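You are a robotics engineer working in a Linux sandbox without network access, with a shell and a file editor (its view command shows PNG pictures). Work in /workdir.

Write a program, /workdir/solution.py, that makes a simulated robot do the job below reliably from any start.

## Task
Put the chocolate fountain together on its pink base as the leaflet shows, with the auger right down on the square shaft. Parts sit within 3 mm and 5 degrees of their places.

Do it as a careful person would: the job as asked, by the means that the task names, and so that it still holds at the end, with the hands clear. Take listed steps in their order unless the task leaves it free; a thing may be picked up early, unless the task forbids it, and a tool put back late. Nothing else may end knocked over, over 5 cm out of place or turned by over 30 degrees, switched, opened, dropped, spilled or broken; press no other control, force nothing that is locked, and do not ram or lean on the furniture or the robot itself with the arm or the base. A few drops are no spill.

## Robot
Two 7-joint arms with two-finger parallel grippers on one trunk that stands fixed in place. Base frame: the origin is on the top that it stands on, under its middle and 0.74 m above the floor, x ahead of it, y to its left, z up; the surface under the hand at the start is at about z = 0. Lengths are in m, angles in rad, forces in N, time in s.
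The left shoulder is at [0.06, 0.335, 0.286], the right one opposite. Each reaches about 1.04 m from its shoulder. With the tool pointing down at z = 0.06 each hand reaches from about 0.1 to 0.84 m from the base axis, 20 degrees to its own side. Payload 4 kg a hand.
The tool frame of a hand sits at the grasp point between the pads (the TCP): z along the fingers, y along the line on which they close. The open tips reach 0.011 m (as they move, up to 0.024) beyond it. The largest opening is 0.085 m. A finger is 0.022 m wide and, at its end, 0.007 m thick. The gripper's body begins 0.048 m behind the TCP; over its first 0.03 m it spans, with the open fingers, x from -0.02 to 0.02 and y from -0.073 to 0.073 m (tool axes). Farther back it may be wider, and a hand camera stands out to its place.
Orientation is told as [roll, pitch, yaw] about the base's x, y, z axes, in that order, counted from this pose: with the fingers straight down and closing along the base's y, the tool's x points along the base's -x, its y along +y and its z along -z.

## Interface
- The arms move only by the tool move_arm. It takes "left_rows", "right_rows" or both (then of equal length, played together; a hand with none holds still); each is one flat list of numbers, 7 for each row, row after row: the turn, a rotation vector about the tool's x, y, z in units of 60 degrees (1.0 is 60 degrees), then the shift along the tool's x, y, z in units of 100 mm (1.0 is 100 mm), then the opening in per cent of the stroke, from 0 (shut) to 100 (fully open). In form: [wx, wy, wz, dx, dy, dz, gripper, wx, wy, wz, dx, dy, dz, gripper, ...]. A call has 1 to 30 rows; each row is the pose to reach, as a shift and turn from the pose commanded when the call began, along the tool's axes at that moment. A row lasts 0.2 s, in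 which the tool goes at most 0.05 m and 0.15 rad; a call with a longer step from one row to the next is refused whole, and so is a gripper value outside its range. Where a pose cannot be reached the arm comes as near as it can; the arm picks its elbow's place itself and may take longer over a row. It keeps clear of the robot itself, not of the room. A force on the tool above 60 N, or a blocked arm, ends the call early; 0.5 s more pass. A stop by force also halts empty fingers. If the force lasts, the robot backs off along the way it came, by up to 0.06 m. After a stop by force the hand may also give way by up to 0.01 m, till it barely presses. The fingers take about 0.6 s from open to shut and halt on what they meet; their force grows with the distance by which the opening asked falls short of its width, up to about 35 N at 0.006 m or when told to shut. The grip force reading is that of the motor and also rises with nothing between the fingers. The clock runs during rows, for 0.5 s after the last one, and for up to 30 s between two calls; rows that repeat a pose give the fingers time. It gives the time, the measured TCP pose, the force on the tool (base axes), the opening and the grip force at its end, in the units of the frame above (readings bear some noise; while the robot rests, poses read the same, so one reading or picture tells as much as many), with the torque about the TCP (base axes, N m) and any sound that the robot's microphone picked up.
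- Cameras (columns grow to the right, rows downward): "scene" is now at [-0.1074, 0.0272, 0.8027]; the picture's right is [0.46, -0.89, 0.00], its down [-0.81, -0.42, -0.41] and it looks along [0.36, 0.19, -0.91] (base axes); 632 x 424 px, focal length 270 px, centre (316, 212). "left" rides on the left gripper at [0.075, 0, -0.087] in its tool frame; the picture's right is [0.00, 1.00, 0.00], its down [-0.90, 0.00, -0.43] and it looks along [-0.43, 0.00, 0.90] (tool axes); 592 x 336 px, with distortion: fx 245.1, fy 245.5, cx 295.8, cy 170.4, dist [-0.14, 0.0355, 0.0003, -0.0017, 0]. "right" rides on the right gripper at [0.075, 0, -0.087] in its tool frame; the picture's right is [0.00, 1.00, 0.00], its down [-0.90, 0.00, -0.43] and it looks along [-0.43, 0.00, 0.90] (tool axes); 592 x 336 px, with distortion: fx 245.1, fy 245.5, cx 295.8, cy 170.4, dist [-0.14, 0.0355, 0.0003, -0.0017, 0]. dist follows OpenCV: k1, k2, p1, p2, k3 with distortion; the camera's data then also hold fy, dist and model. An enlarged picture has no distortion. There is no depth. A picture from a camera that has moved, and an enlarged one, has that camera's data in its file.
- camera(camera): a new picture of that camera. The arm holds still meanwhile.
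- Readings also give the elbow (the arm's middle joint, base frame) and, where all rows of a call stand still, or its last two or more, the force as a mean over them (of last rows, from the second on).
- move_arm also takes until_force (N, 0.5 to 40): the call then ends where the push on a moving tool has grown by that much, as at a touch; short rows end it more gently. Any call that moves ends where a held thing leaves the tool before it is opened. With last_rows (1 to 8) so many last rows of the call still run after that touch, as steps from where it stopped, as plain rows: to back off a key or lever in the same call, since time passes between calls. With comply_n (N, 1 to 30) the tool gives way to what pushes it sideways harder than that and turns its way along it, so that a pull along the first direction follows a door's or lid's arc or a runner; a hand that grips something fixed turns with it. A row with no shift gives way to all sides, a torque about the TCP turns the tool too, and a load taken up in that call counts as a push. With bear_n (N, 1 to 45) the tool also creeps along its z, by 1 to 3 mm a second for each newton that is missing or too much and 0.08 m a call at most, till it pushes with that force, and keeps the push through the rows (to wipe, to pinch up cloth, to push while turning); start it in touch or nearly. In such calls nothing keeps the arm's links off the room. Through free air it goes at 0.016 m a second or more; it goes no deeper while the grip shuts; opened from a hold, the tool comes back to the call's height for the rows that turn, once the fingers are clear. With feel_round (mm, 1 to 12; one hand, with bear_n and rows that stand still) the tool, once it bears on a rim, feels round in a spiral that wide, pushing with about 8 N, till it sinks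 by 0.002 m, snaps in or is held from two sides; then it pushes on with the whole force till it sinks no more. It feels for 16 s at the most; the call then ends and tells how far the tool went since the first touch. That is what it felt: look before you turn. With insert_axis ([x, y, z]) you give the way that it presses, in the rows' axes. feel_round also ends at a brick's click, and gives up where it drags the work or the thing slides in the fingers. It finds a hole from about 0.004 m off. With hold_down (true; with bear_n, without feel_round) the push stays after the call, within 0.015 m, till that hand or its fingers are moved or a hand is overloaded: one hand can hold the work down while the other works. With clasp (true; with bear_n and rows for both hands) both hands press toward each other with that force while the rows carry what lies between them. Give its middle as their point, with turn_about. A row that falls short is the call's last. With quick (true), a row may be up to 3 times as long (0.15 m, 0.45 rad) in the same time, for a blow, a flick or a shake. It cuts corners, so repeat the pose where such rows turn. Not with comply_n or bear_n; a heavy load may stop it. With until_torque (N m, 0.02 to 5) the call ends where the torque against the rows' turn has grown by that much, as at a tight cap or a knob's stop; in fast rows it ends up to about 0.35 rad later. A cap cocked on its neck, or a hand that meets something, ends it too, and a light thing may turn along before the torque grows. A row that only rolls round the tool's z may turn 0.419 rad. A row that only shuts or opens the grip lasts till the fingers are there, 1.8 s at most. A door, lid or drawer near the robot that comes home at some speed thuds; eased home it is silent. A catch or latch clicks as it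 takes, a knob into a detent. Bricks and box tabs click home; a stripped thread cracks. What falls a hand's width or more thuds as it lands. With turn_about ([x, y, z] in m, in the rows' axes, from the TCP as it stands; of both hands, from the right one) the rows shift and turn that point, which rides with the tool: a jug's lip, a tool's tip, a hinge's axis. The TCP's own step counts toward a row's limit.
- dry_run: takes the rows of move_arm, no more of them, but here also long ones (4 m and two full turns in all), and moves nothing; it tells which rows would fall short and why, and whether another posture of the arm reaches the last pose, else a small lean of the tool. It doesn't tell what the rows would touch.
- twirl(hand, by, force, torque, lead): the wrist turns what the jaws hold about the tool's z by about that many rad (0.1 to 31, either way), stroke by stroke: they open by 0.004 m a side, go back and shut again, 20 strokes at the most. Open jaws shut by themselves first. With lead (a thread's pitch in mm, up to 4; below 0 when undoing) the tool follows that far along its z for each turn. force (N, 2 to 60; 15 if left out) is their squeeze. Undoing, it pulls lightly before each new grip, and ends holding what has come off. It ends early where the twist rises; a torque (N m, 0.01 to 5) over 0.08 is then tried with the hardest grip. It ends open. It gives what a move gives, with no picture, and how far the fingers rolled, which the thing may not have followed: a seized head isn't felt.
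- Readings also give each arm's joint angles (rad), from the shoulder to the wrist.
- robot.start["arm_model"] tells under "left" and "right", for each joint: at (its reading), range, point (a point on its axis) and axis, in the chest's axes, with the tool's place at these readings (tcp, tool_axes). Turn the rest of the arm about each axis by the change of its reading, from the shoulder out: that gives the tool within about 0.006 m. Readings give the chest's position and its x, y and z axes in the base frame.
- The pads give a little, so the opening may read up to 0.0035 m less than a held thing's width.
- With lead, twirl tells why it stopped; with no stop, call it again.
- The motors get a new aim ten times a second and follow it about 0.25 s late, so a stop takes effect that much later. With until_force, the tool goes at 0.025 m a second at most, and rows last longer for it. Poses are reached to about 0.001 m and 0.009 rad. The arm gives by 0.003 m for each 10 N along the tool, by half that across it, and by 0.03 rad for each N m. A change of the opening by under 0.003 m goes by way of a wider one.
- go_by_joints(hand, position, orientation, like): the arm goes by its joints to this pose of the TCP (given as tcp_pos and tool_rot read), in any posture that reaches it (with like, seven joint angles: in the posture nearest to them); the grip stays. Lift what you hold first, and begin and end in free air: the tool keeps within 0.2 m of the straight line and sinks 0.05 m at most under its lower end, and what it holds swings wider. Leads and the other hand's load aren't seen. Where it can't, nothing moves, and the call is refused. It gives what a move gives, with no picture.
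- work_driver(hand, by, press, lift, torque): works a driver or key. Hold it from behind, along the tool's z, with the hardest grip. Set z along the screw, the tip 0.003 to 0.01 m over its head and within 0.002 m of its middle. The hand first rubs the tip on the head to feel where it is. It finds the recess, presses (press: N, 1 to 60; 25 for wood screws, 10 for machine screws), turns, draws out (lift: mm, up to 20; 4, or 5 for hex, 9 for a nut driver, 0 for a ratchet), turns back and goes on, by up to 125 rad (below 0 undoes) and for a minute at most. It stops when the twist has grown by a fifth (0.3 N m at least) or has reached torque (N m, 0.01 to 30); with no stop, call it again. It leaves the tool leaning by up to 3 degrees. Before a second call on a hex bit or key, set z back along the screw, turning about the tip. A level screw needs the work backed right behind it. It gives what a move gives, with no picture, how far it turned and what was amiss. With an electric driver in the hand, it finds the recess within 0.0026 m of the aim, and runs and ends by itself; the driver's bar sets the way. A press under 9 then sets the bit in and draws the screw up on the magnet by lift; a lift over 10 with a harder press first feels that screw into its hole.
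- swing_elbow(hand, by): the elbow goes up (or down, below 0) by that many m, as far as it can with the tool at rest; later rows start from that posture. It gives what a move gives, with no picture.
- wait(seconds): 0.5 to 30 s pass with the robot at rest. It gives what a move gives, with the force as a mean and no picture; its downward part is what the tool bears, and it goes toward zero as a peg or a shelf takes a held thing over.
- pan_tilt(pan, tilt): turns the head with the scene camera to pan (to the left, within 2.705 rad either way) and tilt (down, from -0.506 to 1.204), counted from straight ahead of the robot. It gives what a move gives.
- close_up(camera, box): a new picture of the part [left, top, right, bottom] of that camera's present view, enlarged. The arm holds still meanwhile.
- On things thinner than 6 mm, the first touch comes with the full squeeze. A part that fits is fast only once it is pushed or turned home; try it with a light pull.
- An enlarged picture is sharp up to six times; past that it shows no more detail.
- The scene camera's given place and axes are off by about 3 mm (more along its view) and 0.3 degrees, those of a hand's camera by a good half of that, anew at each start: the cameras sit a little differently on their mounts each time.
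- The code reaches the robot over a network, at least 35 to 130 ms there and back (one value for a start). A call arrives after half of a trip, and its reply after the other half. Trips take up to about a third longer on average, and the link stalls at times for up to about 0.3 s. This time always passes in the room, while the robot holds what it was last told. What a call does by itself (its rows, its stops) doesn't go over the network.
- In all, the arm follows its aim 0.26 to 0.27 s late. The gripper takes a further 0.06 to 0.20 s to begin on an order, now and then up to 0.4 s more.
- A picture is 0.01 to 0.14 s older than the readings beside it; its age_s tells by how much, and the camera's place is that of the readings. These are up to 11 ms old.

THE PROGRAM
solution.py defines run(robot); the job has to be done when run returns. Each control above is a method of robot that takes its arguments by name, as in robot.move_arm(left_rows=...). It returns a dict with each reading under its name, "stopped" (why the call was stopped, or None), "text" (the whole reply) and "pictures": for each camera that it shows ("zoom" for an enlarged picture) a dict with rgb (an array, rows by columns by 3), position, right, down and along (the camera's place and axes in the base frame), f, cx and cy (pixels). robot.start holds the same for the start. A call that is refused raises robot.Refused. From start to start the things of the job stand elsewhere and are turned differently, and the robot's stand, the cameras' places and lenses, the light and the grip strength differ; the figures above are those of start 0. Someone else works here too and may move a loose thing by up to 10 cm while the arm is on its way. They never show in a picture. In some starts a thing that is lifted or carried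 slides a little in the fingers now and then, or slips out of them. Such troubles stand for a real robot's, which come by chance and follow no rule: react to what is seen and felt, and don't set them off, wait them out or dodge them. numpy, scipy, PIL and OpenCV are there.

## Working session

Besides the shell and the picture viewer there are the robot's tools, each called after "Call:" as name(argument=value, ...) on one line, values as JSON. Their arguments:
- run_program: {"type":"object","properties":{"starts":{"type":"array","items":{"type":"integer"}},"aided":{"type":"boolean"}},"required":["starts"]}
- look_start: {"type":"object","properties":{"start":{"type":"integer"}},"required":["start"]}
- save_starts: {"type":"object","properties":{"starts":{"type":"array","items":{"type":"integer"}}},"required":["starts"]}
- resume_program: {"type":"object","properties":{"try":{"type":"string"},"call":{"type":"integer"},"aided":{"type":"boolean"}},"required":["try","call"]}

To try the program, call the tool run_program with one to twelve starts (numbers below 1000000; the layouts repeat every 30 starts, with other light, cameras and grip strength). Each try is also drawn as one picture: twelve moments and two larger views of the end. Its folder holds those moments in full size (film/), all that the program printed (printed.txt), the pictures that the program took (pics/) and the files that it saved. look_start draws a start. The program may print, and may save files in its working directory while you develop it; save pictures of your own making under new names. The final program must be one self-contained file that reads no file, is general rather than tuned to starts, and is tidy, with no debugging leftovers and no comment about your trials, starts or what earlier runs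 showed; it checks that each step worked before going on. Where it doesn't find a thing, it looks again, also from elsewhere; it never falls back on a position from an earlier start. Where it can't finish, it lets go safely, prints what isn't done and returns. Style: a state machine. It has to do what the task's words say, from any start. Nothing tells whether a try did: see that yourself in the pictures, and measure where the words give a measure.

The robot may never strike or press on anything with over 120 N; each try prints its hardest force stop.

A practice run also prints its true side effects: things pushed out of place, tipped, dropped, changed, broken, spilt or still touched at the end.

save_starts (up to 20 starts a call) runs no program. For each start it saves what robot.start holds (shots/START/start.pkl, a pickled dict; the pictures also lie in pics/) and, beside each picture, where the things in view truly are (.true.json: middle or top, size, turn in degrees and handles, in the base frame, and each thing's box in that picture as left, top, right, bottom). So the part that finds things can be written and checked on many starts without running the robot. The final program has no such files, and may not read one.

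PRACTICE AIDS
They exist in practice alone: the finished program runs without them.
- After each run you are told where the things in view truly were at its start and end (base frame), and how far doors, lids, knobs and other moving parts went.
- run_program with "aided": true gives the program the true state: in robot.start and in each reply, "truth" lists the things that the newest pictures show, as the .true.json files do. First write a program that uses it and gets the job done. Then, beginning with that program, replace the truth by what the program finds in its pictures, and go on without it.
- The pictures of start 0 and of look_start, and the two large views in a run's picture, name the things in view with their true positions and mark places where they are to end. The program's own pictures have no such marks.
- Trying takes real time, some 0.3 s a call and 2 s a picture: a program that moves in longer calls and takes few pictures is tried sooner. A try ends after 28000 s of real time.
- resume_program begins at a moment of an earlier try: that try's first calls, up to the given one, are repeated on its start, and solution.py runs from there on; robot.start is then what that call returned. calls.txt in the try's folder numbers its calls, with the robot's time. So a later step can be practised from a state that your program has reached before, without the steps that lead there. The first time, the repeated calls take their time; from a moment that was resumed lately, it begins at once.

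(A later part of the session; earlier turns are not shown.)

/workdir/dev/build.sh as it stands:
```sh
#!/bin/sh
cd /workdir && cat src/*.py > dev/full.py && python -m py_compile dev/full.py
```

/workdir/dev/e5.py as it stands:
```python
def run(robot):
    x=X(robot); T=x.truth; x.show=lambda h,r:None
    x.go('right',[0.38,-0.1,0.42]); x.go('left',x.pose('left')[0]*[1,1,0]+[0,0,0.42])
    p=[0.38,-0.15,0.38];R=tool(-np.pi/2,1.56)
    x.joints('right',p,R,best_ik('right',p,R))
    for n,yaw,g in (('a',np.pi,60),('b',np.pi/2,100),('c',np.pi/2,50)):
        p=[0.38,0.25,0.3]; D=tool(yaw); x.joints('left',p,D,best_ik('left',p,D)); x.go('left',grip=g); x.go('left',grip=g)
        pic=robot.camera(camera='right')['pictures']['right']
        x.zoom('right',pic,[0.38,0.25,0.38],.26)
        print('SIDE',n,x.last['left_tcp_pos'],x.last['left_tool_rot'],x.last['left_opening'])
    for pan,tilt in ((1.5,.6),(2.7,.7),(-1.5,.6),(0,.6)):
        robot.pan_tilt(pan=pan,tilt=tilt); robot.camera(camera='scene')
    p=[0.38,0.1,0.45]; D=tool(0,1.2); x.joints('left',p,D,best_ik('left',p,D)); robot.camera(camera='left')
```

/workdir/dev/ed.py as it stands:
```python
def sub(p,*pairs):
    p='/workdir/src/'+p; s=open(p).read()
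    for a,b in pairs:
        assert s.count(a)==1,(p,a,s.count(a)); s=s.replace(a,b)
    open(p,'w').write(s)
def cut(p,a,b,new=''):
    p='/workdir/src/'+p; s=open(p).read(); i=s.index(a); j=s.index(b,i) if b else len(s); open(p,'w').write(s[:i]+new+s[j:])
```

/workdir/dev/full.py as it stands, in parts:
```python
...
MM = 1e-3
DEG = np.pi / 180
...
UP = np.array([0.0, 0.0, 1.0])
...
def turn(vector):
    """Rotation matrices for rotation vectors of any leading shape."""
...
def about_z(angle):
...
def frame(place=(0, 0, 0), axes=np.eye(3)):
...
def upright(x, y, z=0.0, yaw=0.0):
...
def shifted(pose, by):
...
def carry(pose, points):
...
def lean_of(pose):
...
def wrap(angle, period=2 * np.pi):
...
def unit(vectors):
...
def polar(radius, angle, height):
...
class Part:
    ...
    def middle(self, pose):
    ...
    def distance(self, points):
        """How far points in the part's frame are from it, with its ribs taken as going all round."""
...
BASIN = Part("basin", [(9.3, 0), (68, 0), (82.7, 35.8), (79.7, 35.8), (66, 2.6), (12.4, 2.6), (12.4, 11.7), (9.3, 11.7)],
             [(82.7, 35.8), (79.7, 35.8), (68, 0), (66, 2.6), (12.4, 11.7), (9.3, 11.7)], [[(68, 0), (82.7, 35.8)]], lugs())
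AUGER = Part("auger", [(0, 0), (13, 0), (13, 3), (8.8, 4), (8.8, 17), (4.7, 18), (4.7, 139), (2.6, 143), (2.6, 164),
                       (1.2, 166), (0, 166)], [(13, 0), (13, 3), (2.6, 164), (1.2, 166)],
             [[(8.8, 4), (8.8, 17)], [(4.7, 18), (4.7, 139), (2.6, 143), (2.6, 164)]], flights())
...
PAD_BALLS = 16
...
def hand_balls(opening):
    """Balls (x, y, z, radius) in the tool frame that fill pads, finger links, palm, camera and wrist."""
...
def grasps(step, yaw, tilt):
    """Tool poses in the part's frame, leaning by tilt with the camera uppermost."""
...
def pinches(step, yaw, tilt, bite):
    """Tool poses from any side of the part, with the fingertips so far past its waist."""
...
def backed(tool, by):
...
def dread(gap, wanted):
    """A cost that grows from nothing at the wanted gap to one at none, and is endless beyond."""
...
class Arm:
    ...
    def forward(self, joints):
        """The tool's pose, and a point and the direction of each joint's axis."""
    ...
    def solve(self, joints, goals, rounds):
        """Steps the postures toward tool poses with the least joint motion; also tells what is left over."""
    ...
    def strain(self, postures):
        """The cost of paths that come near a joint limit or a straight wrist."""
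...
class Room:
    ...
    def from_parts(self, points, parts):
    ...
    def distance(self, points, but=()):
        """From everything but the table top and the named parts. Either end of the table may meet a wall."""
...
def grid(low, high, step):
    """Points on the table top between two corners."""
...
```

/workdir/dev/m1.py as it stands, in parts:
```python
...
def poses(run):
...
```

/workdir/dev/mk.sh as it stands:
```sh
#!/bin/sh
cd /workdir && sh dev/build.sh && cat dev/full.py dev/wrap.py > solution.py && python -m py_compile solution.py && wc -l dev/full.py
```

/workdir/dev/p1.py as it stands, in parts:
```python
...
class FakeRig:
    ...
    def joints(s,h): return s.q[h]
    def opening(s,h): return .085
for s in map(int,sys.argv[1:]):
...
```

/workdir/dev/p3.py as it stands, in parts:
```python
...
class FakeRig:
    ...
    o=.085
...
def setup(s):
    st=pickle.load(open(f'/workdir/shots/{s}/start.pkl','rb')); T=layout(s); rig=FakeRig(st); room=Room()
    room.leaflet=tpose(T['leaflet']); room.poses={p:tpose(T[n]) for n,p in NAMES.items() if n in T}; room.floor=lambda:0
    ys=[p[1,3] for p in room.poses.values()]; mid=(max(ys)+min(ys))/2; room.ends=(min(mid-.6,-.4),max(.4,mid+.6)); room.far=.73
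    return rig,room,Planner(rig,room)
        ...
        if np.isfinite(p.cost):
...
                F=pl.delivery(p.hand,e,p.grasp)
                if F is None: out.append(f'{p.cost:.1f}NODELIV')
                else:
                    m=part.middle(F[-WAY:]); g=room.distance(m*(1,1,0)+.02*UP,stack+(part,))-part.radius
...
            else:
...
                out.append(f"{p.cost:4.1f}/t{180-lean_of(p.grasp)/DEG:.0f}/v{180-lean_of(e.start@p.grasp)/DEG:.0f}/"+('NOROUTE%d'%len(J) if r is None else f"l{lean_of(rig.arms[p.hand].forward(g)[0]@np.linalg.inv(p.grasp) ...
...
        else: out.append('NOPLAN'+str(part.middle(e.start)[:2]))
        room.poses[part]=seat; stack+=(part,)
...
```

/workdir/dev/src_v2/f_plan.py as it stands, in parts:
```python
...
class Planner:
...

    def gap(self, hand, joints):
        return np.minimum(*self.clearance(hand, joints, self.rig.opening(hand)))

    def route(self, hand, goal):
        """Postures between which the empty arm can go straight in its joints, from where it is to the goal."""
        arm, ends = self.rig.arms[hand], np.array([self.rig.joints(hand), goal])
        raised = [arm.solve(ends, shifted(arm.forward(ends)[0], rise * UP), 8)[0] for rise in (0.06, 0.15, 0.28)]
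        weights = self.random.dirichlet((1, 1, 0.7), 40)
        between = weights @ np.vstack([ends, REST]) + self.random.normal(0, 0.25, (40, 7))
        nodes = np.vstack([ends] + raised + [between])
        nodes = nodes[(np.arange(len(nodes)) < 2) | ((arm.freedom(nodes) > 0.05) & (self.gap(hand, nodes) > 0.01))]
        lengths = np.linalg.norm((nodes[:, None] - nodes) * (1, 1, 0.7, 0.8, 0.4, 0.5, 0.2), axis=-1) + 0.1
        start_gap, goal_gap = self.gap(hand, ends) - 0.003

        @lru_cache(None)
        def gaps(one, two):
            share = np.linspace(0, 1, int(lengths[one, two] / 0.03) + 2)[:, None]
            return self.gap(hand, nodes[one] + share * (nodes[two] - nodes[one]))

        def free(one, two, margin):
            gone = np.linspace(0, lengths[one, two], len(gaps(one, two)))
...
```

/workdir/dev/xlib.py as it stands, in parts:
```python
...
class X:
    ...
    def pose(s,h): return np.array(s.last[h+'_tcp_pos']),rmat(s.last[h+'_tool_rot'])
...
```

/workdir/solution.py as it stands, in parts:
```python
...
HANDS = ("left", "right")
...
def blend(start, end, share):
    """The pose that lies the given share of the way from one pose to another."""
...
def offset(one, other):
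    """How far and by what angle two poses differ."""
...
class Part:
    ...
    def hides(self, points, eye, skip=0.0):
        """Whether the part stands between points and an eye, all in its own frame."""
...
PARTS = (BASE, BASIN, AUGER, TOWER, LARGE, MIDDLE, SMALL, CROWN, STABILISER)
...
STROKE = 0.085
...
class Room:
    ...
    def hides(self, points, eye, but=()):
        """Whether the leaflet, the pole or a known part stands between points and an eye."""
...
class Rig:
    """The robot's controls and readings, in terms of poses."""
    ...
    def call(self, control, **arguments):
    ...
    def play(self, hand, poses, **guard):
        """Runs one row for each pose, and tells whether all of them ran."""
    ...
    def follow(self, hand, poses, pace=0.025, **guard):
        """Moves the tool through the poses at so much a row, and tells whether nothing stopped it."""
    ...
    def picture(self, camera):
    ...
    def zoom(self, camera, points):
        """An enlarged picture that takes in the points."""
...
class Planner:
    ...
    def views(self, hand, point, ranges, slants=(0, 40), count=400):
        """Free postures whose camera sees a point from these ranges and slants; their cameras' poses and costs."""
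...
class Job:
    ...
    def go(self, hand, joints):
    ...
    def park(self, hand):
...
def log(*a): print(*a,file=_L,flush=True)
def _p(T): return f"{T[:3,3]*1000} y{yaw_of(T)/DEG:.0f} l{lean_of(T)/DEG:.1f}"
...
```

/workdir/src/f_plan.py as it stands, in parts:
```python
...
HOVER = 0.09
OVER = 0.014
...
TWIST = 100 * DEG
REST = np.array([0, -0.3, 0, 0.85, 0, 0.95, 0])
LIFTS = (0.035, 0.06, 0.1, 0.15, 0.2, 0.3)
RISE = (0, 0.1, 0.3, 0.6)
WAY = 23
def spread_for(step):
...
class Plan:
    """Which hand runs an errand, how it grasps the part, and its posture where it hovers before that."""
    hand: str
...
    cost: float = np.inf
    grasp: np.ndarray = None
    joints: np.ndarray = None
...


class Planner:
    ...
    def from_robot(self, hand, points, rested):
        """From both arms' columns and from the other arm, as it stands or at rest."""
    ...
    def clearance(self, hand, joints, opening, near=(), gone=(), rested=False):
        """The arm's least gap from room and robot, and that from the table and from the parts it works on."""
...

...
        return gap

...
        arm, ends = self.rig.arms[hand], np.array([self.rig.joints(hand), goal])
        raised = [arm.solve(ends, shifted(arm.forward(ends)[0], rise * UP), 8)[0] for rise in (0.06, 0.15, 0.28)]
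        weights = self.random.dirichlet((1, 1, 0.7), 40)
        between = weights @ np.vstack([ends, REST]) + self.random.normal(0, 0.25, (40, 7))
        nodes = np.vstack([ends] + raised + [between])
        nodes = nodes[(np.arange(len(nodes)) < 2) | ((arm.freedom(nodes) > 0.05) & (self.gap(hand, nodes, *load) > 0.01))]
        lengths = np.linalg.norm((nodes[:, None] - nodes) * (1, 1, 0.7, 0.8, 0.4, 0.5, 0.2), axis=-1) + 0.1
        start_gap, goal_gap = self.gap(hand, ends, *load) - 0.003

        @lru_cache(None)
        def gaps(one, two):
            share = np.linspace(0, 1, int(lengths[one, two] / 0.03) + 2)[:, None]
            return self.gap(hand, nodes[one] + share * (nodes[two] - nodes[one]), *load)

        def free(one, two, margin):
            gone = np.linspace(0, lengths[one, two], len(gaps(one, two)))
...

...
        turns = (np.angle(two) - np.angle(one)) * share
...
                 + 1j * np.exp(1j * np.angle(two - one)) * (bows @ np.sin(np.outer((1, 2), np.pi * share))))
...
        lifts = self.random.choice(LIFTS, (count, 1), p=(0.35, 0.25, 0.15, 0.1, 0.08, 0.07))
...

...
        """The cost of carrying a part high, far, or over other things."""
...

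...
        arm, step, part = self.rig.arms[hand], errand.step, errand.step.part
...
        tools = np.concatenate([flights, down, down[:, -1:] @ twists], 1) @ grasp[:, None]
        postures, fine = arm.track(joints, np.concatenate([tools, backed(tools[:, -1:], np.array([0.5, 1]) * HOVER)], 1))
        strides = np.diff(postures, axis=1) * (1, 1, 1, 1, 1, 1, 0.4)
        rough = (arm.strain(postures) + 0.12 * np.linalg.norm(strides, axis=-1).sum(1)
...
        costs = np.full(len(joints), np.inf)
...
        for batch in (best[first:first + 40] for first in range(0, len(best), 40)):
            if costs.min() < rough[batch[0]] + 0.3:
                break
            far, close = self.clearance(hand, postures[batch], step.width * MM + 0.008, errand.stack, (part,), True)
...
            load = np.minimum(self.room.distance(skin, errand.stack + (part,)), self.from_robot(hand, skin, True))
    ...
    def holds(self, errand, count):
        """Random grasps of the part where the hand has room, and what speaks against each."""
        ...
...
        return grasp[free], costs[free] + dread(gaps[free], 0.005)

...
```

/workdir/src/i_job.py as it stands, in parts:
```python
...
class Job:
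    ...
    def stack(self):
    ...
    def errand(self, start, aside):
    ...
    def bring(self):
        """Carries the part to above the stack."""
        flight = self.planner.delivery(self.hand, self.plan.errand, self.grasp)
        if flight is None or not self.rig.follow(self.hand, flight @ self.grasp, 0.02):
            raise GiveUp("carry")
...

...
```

```bash
cd /workdir/dev && python - <<'E'
from ed import *
cut('f_plan.py','    def tracks(self, hand, starts, ends):',None,'''    def flights(self, hand, errand, start, count):
        """Random paths of an upright part: lifted, carried in a bow round the shoulder, and raised to above the stack."""
        foot, share, normal = self.rig.arms[hand].foot, np.linspace(0, 1, WAY), self.random.normal
        one, two = (complex(*(pose[:3, 3] - foot)[:2]) for pose in (start, errand.seat))
        turns = (np.angle(two) - np.angle(one)) * share
        bows = normal(0, (0.09, 0.04), (count, 2)) * self.random.choice((0.1, 0.6, 1), (count, 1))
        track = (np.interp(share, (0, 1), (abs(one), abs(two))) * np.exp(1j * (np.angle(one) + turns))
                 + 1j * np.exp(1j * np.angle(two - one)) * (bows @ np.sin(np.outer((1, 2), np.pi * share))))
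        near = np.clip(1 - (abs(track - two) - errand.step.part.radius - BASIN.radius - 0.015) / 0.08, 0, 1)
        lifts = self.random.choice(LIFTS, (count, 1), p=(0.35, 0.25, 0.15, 0.1, 0.08, 0.07))
        heights = lifts + np.maximum(errand.step.entry * MM + OVER - lifts, 0) * near
        sweeps = turns * self.random.random((count, 1)) + normal(0, 0.9, (count, 1)) * share
        way = frame(foot + polar(abs(track), np.angle(track), heights), about_z(sweeps) @ start[:3, :3])
        return np.concatenate([shifted(start, (heights[:, :1] * RISE)[..., None] * UP), way], 1)

    def exposure(self, part, flights):
        """The cost of carrying a part high, far, or over other things."""
        places = flights[:, -WAY:, :3, 3]
        gaps = self.room.distance(places * (1, 1, 0) + 0.02 * UP, (part,)) - part.radius
        lengths = np.linalg.norm(np.diff(places[..., :2], axis=1), axis=-1)
        return (lengths * (1 + 8 * np.clip(1 - gaps[:, 1:] / 0.03, 0, 1))).sum(1) + 5 * places[..., 2].mean(1)

    def deliveries(self, hand, errand, joints, grasp, start):
        """Draws a flight for each posture and grasp, and tells what each costs up to the hand's retreat."""
        arm, step, part = self.rig.arms[hand], errand.step, errand.step.part
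        flights = self.flights(hand, errand, start, len(joints))
        down = shifted(flights[:, -1:], np.outer(step.seat * MM - flights[:, -1, 2, 3], np.linspace(0.2, 1, 5))[..., None] * UP)
        twists = upright(0, 0, 0, TWIST * np.sin(np.linspace(0, np.pi, 17 * (part is AUGER))))
        tools = np.concatenate([flights, down, down[:, -1:] @ twists], 1) @ grasp[:, None]
        postures, fine = arm.track(joints, np.concatenate([tools, backed(tools[:, -1:], np.array([0.5, 1]) * HOVER)], 1))
        strides = np.diff(postures, axis=1) * (1, 1, 1, 1, 1, 1, 0.4)
        rough = (arm.strain(postures) + 0.12 * np.linalg.norm(strides, axis=-1).sum(1)
                 + 3 * np.maximum(abs(strides).max((1, 2)) - 0.3, 0) + self.exposure(part, flights))
        costs = np.full(len(joints), np.inf)
        best = np.array([index for index in np.argsort(rough) if fine[index] and np.isfinite(rough[index])])
        for batch in (best[first:first + 40] for first in range(0, len(best), 40)):
            if costs.min() < rough[batch[0]] + 0.3:
                break
            far, close = self.clearance(hand, postures[batch], step.width * MM + 0.008, errand.stack, (part,), True)
            skin = carry(flights[batch, -WAY:], part.skin)
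            load = np.minimum(self.room.distance(skin, errand.stack + (part,)), self.from_robot(hand, skin, True))
            costs[batch] = (rough[batch] + 4 * dread(far.min(1) - 0.003, 0.03) + dread(close.min(1), 0.008)
                            + 4 * dread(load.min((1, 2)) - 0.008, 0.03)
                            + dread(self.room.from_parts(skin, errand.stack).min((1, 2)) - 0.006, 0.006))
        return flights, costs

    def landings(self, hand, errand, grasp):
        """Draws a way of standing the part on the table for each grasp. Gives the postures above that, and the costs."""
        arm, step, part, count = self.rig.arms[hand], errand.step, errand.step.part, len(grasp)
        places = grid((0.15, self.room.ends[0] + 0.15), (0.55, self.room.ends[1] - 0.15), 0.02)
        reach = np.min([np.linalg.norm(places - arm.foot, axis=1) for arm in self.rig.arms.values()], 0)
        costs = (4 * dread(self.room.distance(places + 0.02 * UP, (part,)) - part.radius - 0.02, 0.1)
                 + 4 * dread(reach - 0.2, 0.15) + 3 * abs(np.linalg.norm(places[:, :2] - errand.seat[:2, 3], axis=1) - 0.27))
        odds = np.exp(-2 * costs)
        drawn = self.random.choice(len(places), count, p=odds / odds.sum())
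        most = 95 if lean_of(errand.start) > 140 * DEG else step.steady
        leans = self.random.uniform(-0.2, 1, count).clip(0) * most
        axes = about_z(self.random.uniform(-np.pi, np.pi, count)) @ turn(unit(np.cross(UP, grasp[:, :3, 2])) * leans[:, None] * DEG)
        tools = frame(places[drawn] - UP * (axes[:, 2] @ part.skin.T).min(1)[:, None], axes) @ grasp
        joints, fine = self.postures(hand, shifted(tools, LANDING * UP))
        postures, tracked = arm.track(joints, backed(tools[:, None], np.linspace(0, HOVER, 3)))
        far, close = self.clearance(hand, np.concatenate([joints[:, None], postures], 1), spread_for(step), (), (part,), True)
        return joints, np.where(fine & tracked, costs[drawn] + leans / 40 + 3 * (leans > step.steady) + arm.strain(postures)
                                + 4 * dread(far.min(1) - 0.005, 0.03) + dread(close.min(1) + 0.002, 0.012), np.inf)

    def lifts(self, hand, errand, joints, grasp):
        """Draws a way of lifting the part out from where it lies for each posture and grasp, and tells what each costs."""
        arm, step, part, start = self.rig.arms[hand], errand.step, errand.step.part, errand.start
        skin = carry(start, part.skin)
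        threaded = np.linalg.norm(part.middle(start)[:2] - errand.seat[:2, 3]) < part.radius
        lifts = self.random.normal(0, 0.06, (len(joints), 3)) * self.random.choice((0, 1), (len(joints), 1))
        lifts[:, 2] = max(0.1, threaded * (step.entry * MM + 0.03 - skin[:, 2].min()))
        ways = lifts[:, None] * np.array([0.05, 0.12, 0.25, 0.4, 0.6, 0.8, 1])[:, None]
        postures, fine = arm.track(joints, shifted((start @ grasp)[:, None], ways))
        far, close = self.clearance(hand, postures, step.width * MM, errand.stack, (part,), True)
        load = self.room.distance(skin + ways[:, :, None], (part,)).min(-1)
        return lifts, np.where(fine, dread(np.minimum(far, close).min(1), 0.01) + arm.strain(postures)
                               + np.clip(1 - load / 0.004, 0, 1).sum(1) + 3 * np.hypot(*lifts.T[:2]), np.inf)

    def holds(self, errand, count):
        """Random grasps of the part where the hand has room, and what speaks against each."""
        step, part, draw = errand.step, errand.step.part, self.random.uniform
        least, best, most = np.array(step.tilts) * DEG
        tilts = np.where(draw(size=count) < 0.3, best, draw(least, most, count))
        yaws = draw(-np.pi, np.pi, count)
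        grasp, costs = grasps(step, yaws - wrap(yaws, part.period) if part is BASIN else yaws, tilts), 1.2 * abs(tilts - best)
        if lean_of(errand.start) > 40 * DEG:
            up, count = errand.start[2, :3], 5 * count
            yaws = np.arctan2(up[1], up[0]) + self.random.normal(0, 0.25 / max(np.hypot(*up[:2]), 0.1), count)
            tilts, bites, flips = lean_of(errand.start) + draw(-1.3, 1.3, count), draw(0.003, 0.014, count), draw(size=count) < 0.5
            grasp = pinches(step, yaws, tilts, bites) @ upright(0, 0, 0, np.pi * flips)
            flush = part.distance(carry(grasp, hand_balls(step.width * MM)[:PAD_BALLS, :3])).min(1) > 2.5 * MM
            grasp, costs = grasp[flush], 1.4 - 100 * bites[flush]
        balls = np.vstack([hand_balls(spread_for(step)), hand_balls(step.width * MM)[:PAD_BALLS]])
        centres = carry(errand.start @ grasp, balls[:, :3])
        gaps = (np.minimum(self.room.distance(centres, (part,)), centres[..., 2] + MM) - balls[:, 3]).min(1)
        free = np.flatnonzero(gaps > MM)[:len(yaws) // 2 if len(yaws) > 1000 else None]
        return grasp[free], costs[free] + dread(gaps[free], 0.005)

    def fetch(self, hand, errand, count):
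        """The best way that this hand has of grasping the part such that it can also deliver it."""
        arm, step, plan = self.rig.arms[hand], errand.step, Plan(hand, errand)
        grasp, costs = self.holds(errand, count)
        joints, fine = self.postures(hand, errand.start @ grasp)
        if not fine.any():
            return plan
        grasp, costs = grasp[fine], costs[fine]
        postures, fine = arm.track(joints[fine], backed((errand.start @ grasp)[:, None], np.linspace(0, HOVER, 4)))
        far, close = self.clearance(hand, postures, spread_for(step), (step.part,) + errand.stack * errand.aside, (), True)
        costs += np.where(fine, 4 * dread(far.min(1) - 0.002, 0.03) + dread(close.min(1), 0.008) + arm.strain(postures), np.inf)
        if not np.isfinite(costs).any():
            return plan
        odds = np.exp(costs.min() - costs)
        drawn = self.random.choice(len(costs), count, p=odds / odds.sum())
        grasp, postures, costs, lifts = grasp[drawn], postures[drawn], costs[drawn], np.zeros((count, 3))
        if errand.aside:
            lifts, effort = self.lifts(hand, errand, postures[:, 0], grasp)
            costs += effort + self.landings(hand, errand, np.repeat(grasp, 4, 0))[1].reshape(-1, 4).min(1)
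        else:
            costs += self.deliveries(hand, errand, postures[:, 0], grasp, errand.start)[1]
        best = costs.argmin()
        return Plan(hand, errand, costs[best], grasp[best], postures[best, -1], lifts[best])

    def delivery(self, hand, errand, grasp):
        """The best flight for the part that the hand has just taken, or None."""
        for count in (500, 1500):
            flights, costs = self.deliveries(hand, errand, np.tile(self.rig.joints(hand), (count, 1)), np.tile(grasp, (count, 1, 1)),
                                             self.rig.tool(hand) @ np.linalg.inv(grasp))
            if np.isfinite(costs.min()):
                return flights[costs.argmin()]
        return None

    def landing(self, hand, errand, grasp):
        """The best postures from which to set down the part that the hand holds."""
        joints, costs = self.landings(hand, errand, np.tile(grasp, (2500, 1, 1)))
        costs += 0.15 * np.linalg.norm(joints - self.rig.joints(hand), axis=1)
        return joints[np.argsort(costs)[:min(4, np.isfinite(costs).sum())]]


''')
sub('f_plan.py',('''    hand: str
    aside: bool
    cost: float = np.inf
    grasp: np.ndarray = None
    joints: np.ndarray = None
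''','''    hand: str
    errand: Errand
    cost: float = np.inf
    grasp: np.ndarray = None
    joints: np.ndarray = None
    lift: np.ndarray = None
'''),('OVER = 0.014\n','OVER = 0.014\nLANDING = 0.05\n'),
('''        free = np.flatnonzero(gaps > MM)[:len(yaws) // 2 if len(yaws) > 1000 else None]
        return grasp[free], costs[free] + dread(gaps[free], 0.005)''','''        free = np.flatnonzero(gaps > MM)[:700]
        return grasp[free], costs[free] + dread(gaps[free], 0.005)'''),
('''    def gap(self, hand, joints):
        return np.minimum(*self.clearance(hand, joints, self.rig.opening(hand)))

    def route(self, hand, goal):
        """Postures between which the empty arm can go straight in its joints, from where it is to the goal."""
''','''    def gap(self, hand, joints, load=(), grasp=None):
        """The least gap of the arm, and of the part that it holds by a grasp, from all else."""
        gap = np.minimum(*self.clearance(hand, joints, self.rig.opening(hand), gone=load))
        for part in load:
            skin = carry(self.rig.arms[hand].forward(joints)[0] @ np.linalg.inv(grasp), part.skin)
            gap = np.minimum(gap, np.min([self.room.distance(skin, load), self.from_robot(hand, skin, False), skin[..., 2]], (0, -1)))
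        return gap

    def route(self, hand, goal, *load):
        """Postures between which the arm can go straight in its joints, from where it is to the goal."""
'''),('(self.gap(hand, nodes) > 0.01))]','(self.gap(hand, nodes, *load) > 0.01))]'),('self.gap(hand, ends) - 0.003','self.gap(hand, ends, *load) - 0.003'),
('nodes[one] + share * (nodes[two] - nodes[one]))','nodes[one] + share * (nodes[two] - nodes[one]), *load)'))
sub('i_job.py',('self.errand(self.load(), self.plan.aside)','self.plan.errand'))
s=open('p3.py').read()
i=s.index("            q,_=rig"); j=s.index("        else: out.append('NOPLAN'")
s=s[:i]+'''            q,_=rig.arms[p.hand].solve(p.joints,shifted(e.start@p.grasp,p.lift),15); rig.q[p.hand]=q; rig.o=step.width*MM
            if mode=='n':
                F=pl.delivery(p.hand,e,p.grasp)
                if F is None: out.append(f'{p.cost:.1f}NODELIV')
                else:
                    m=part.middle(F[-WAY:]); g=room.distance(m*(1,1,0)+.02*UP,stack+(part,))-part.radius
                    out.append(f"{p.cost:4.1f}/h{F[-WAY,2,3]*1000:3.0f}/o{(g[1:]<0).sum():2}")
            else:
                J=pl.landing(p.hand,e,p.grasp); r=None
                for k,g in enumerate(J):
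                    r=pl.route(p.hand,g,(part,),p.grasp)
                    if r is not None: break
                out.append(f"{p.cost:4.1f}/t{180-lean_of(p.grasp)/DEG:.0f}/v{180-lean_of(e.start@p.grasp)/DEG:.0f}/"+('NOROUTE%d'%len(J) if r is None else f"l{lean_of(rig.arms[p.hand].forward(g)[0]@np.linalg.inv(p.grasp))/DEG:.0f}/r{k}.{len(r)}"))
            rig.q[p.hand]=REST.copy(); rig.o=.085
'''+s[j:]
s=s.replace("def opening(s,h): return .085","o=.085\n    def opening(s,h): return s.o\n    def tool(s,h): return s.arms[h].forward(s.q[h])[0]")
open('p3.py','w').write(s)
E
sh mk.sh; export OMP_NUM_THREADS=1; (python p3.py f 0 1 2 3 4 5 7 > /tmp/a.txt 2>&1; python p3.py n 0 5 11 >> /tmp/a.txt 2>&1 ) &  python p3.py l 0 1 2 3 4 5 6 7 8 9 11 16 > /tmp/b.txt 2>&1; wait; cat /tmp/a.txt /tmp/b.txt
```

```text
1634 dev/full.py
 0 NOPLAN[0.127 0.083] NOPLAN[0.174 0.365] 1s
 1 NOPLAN[ 0.232 -0.147] NOPLAN[0.48  0.343] 1s
 2 NOPLAN[0.198 0.025] - 0s
 3 - NOPLAN[0.272 0.007] NOPLAN[0.264 0.474] 1s
 4 NOPLAN[ 0.286 -0.399] NOPLAN[0.298 0.127] 1s
 5 NOPLAN[ 0.177 -0.279] NOPLAN[0.336 0.292] 1s
 7 NOPLAN[ 0.114 -0.276] NOPLAN[0.314 0.149] 1s
 0  6.7/h150/o 7  5.7/h100/o 0  2.9/h130/o 0  2.8/h144/o 0  2.5/h 35/o 0  5.3/h 35/o 0  3.6/h 35/o 0  2.3/h 35/o 0 41s
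 5  2.5/h 35/o 0  3.7/h100/o 0  8.4/h 35/o 0  6.4/h100/o12  2.9/h134/o 0  3.4/h 35/o 0  2.5/h 35/o 0  2.5/h 35/o 0 38s
11  2.2/h 38/o 0  3.0/h150/o 0  2.6/h 35/o 0  2.8/h146/o 0  2.6/h 35/o 0  2.3/h 35/o 0  3.2/h 35/o 0  4.5/h150/o 0 35s
 0  1.1/t55/v35/l0/r0.3 NOPLAN[0.221 0.273]  0.5/t17/v62/l0/r0.3 NOPLAN[0.252 0.27 ] 25s
 1  1.2/t65/v25/l0/r0.4  0.7/t73/v20/l0/r0.3  0.5/t48/v30/l6/r0.2  2.0/t71/v44/l16/r0.4 34s
 2  1.4/t68/v22/l0/r0.2 NOPLAN[0.3   0.364] -  1.7/t68/v47/l0/r0.4 17s
 3 - NOPLAN[0.23  0.239]  2.2/t74/v11/l26/r0.3  2.2/t87/v28/l29/r0.4 21s
 4  1.4/t71/v19/l0/r0.4  0.9/t50/v43/l0/r1.4  0.5/t57/v25/l0/r0.4  2.5/t58/v58/l7/r0.3 37s
 5  0.8/t79/v12/l0/r0.3  0.3/t47/v46/l0/r0.3  0.3/t29/v49/l0/r0.3  1.7/t76/v39/l20/r0.4 46s
 6  1.0/t43/v47/l0/r0.3  0.4/t78/v14/l0/r0.3 -  1.9/t75/v40/l10/r0.4 33s
 7  1.3/t78/v13/l0/r0.4  0.6/t67/v26/l0/r0.3  0.7/t46/v33/l0/r0.3  2.4/t88/v27/l26/r0.4 44s
 8 -  2.8/t87/v28/l0/r0.3  2.9/t105/v31/l38/r0.3  2.1/t72/v43/l21/r0.2 31s
 9  1.4/t47/v43/l0/r0.3  0.9/t28/v65/l0/r0.4  0.9/t61/v17/l9/r0.2 NOPLAN[ 0.256 -0.092] 34s
11  1.0/t59/v31/l0/r0.3  0.2/t66/v27/l0/r0.3  1.5/t75/v3/l23/r0.4  2.0/t64/v51/l13/r0.3 43s
16  1.4/t69/v24/l0/r0.3  1.9/t69/v28/l0/r0.3  0.2/t17/v61/l0/r0.3  3.0/t86/v29/l29/r0.4 42s
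```

```bash
cd /workdir && python - <<'E'
import pickle,numpy as np
K={0:1,1:1,2:2,3:3,4:2,5:4,6:6,7:1,8:3,9:5,10:2,12:0}
P={s:[round(v,3) for v in pickle.load(open(f'shots/{s}/start.pkl','rb'))['left_tcp_pos']] for s in range(20)}
open('dev/data.py','w').write('''

# ================= drop data
_POS=%r
_K=%r
_rows=Rig.rows; _S['open']=None; _DROPS=[]
def _rw(s,hand,poses):
    o=_rows(s,hand,poses)
    if _S['open'] is not None:
        t=np.reshape(o[hand+'_rows'],(-1,7)); t[_S['open']:,6]=min(100,(s.opening(hand)+.03)/STROKE*100); o={hand+'_rows':t.ravel().tolist()}
    return o
Rig.rows=_rw
def inject(job,tools,share):
    rig,hand=job.rig,job.hand; rows=[rig.tool(hand)]
    for pose in tools:
        d,a=offset(rows[-1],pose); n=max(1,int(np.ceil(max(d/.02,a/.12)))); rows+=list(blend(rows[-1],pose,np.arange(1,n+1)/n))
    rows=rows[1:]; k=max(3,min(len(rows)-1,int(share*len(rows)))); first=max(0,k-8)
    if first: rig.play(hand,rows[:first])
    _S['open']=k-first
    try: rig.play(hand,(rows+[rows[-1]]*3)[first:k+3])
    finally: _S['open']=None
    rig.grips[hand]=min(100,rig.opening(hand)/STROKE*100)
    log('   INJECT',job.step.part.name,k,len(rows),_p(rows[k]@np.linalg.inv(job.grasp)))
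    return rows[k]@np.linalg.inv(job.grasp)
def _pack(p): d=p.data; return dict(jpg=cv2.imencode('.png',d['rgb'])[1],data={k:v for k,v in d.items() if k!='rgb'},mount=p.m,now={k:v for k,v in _S['job'].rig.now.items() if k not in('pictures','truth','text')})
_Job=Job
class Job(_Job):
    built=None
    def __init__(s,robot):
        _Job.__init__(s,robot); st=min(_POS,key=lambda k:np.linalg.norm(np.subtract(_POS[k],robot.start['left_tcp_pos']))); s.k=_K[st]; s.seed=st
    @property
    def stack(s): return s.built or PARTS[:s.done+1]
    @property
    def anchor(s): return s.built[:2][-1] if s.built else _Job.anchor.fget(s)
    def gauge(s): return s.approach if s.built else _Job.gauge(s)
    def bring(s):
        if s.done<s.k: return _Job.bring(s)
        s.built=s.stack; rng=np.random.default_rng(s.seed*10+s.done); part=s.step.part; rig=s.rig; hand=s.hand
        F=s.planner.delivery(hand,s.plan.errand,s.grasp)
        at=inject(s,F@s.grasp,rng.uniform(.8,1) if rng.random()<.6 else rng.uniform(.3,.85))
        rig.call('wait',seconds=2.); rig.follow(hand,[shifted(rig.tool(hand),.08*UP)]); del s.room.poses[part]
        for h in HANDS: s.park(h)
        D=dict(part=part.name,at=at,stack=[p.name for p in s.built],room={p.name:T for p,T in s.room.poses.items()},leaflet=s.room.leaflet,ends=s.room.ends,far=s.room.far,hands=[],zooms=[]); _DROPS.append(D)
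        D['whole']=_pack(rig.picture('scene')); c=at[:3,3]*(1,1,0)
        box=lambda c,r,h: c+np.array([(x,y,z) for x in(-r,r) for y in(-r,r) for z in(0,h)])
        D['zooms'].append(_pack(rig.zoom('scene',box(c,.25,.15))))
        t=D['truth']=_T[part]; c=np.array(t['centre']); log('   FELL',part.name,t)
        if c[2]>-.05:
            D['zooms'].append(_pack(rig.zoom('scene',box(c-.05*UP,.09,.1)))); seen=[]
            for ranges in ((.3,.4),(.2,.26),(.2,.26)):
                h=HANDS[int(c[1]<0)]; joints,eyes,costs=s.planner.views(h,c,ranges,(0,45))
                if seen[1:]: costs-=8*np.linalg.norm(eyes[:,:3,3]-seen[-1],axis=1)
                best=[i for i in np.argsort(costs)[:60] if s.room.hides(c+.02*UP+polar(.02,np.arange(6.),0),eyes[i,:3,3]).mean()<.3]
                if any(s.go(h,joints[i]) for i in best[:3]):
                    p=rig.zoom(h,box(c-.03*UP,.2 if not seen else max(part.radius,part.height/2)+.015,.06)); seen.append(p.eye); D['hands'].append(dict(_pack(p),camera=h))
            D['truth']=_T[part]; D['all']={p.name:t for p,t in _T.items()}
        pickle.dump(_DROPS,open('drops.pkl','wb'))
        s.room.poses[part]=frame(c*(1,1,0)+UP*max(0,c[2]-part.height/2) if c[2]>-.05 else (2,0,0)); s.attempts=0; s.done+=1
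        if len(s.built)<4 and s.done==3: s.done=6
        if len(_DROPS)>=4: s.done=8
        return s.prepare
'''%(P,K))
E
sh dev/mk.sh; cat dev/data.py >> solution.py; python -m py_compile solution.py
```

```text
1634 dev/full.py
```

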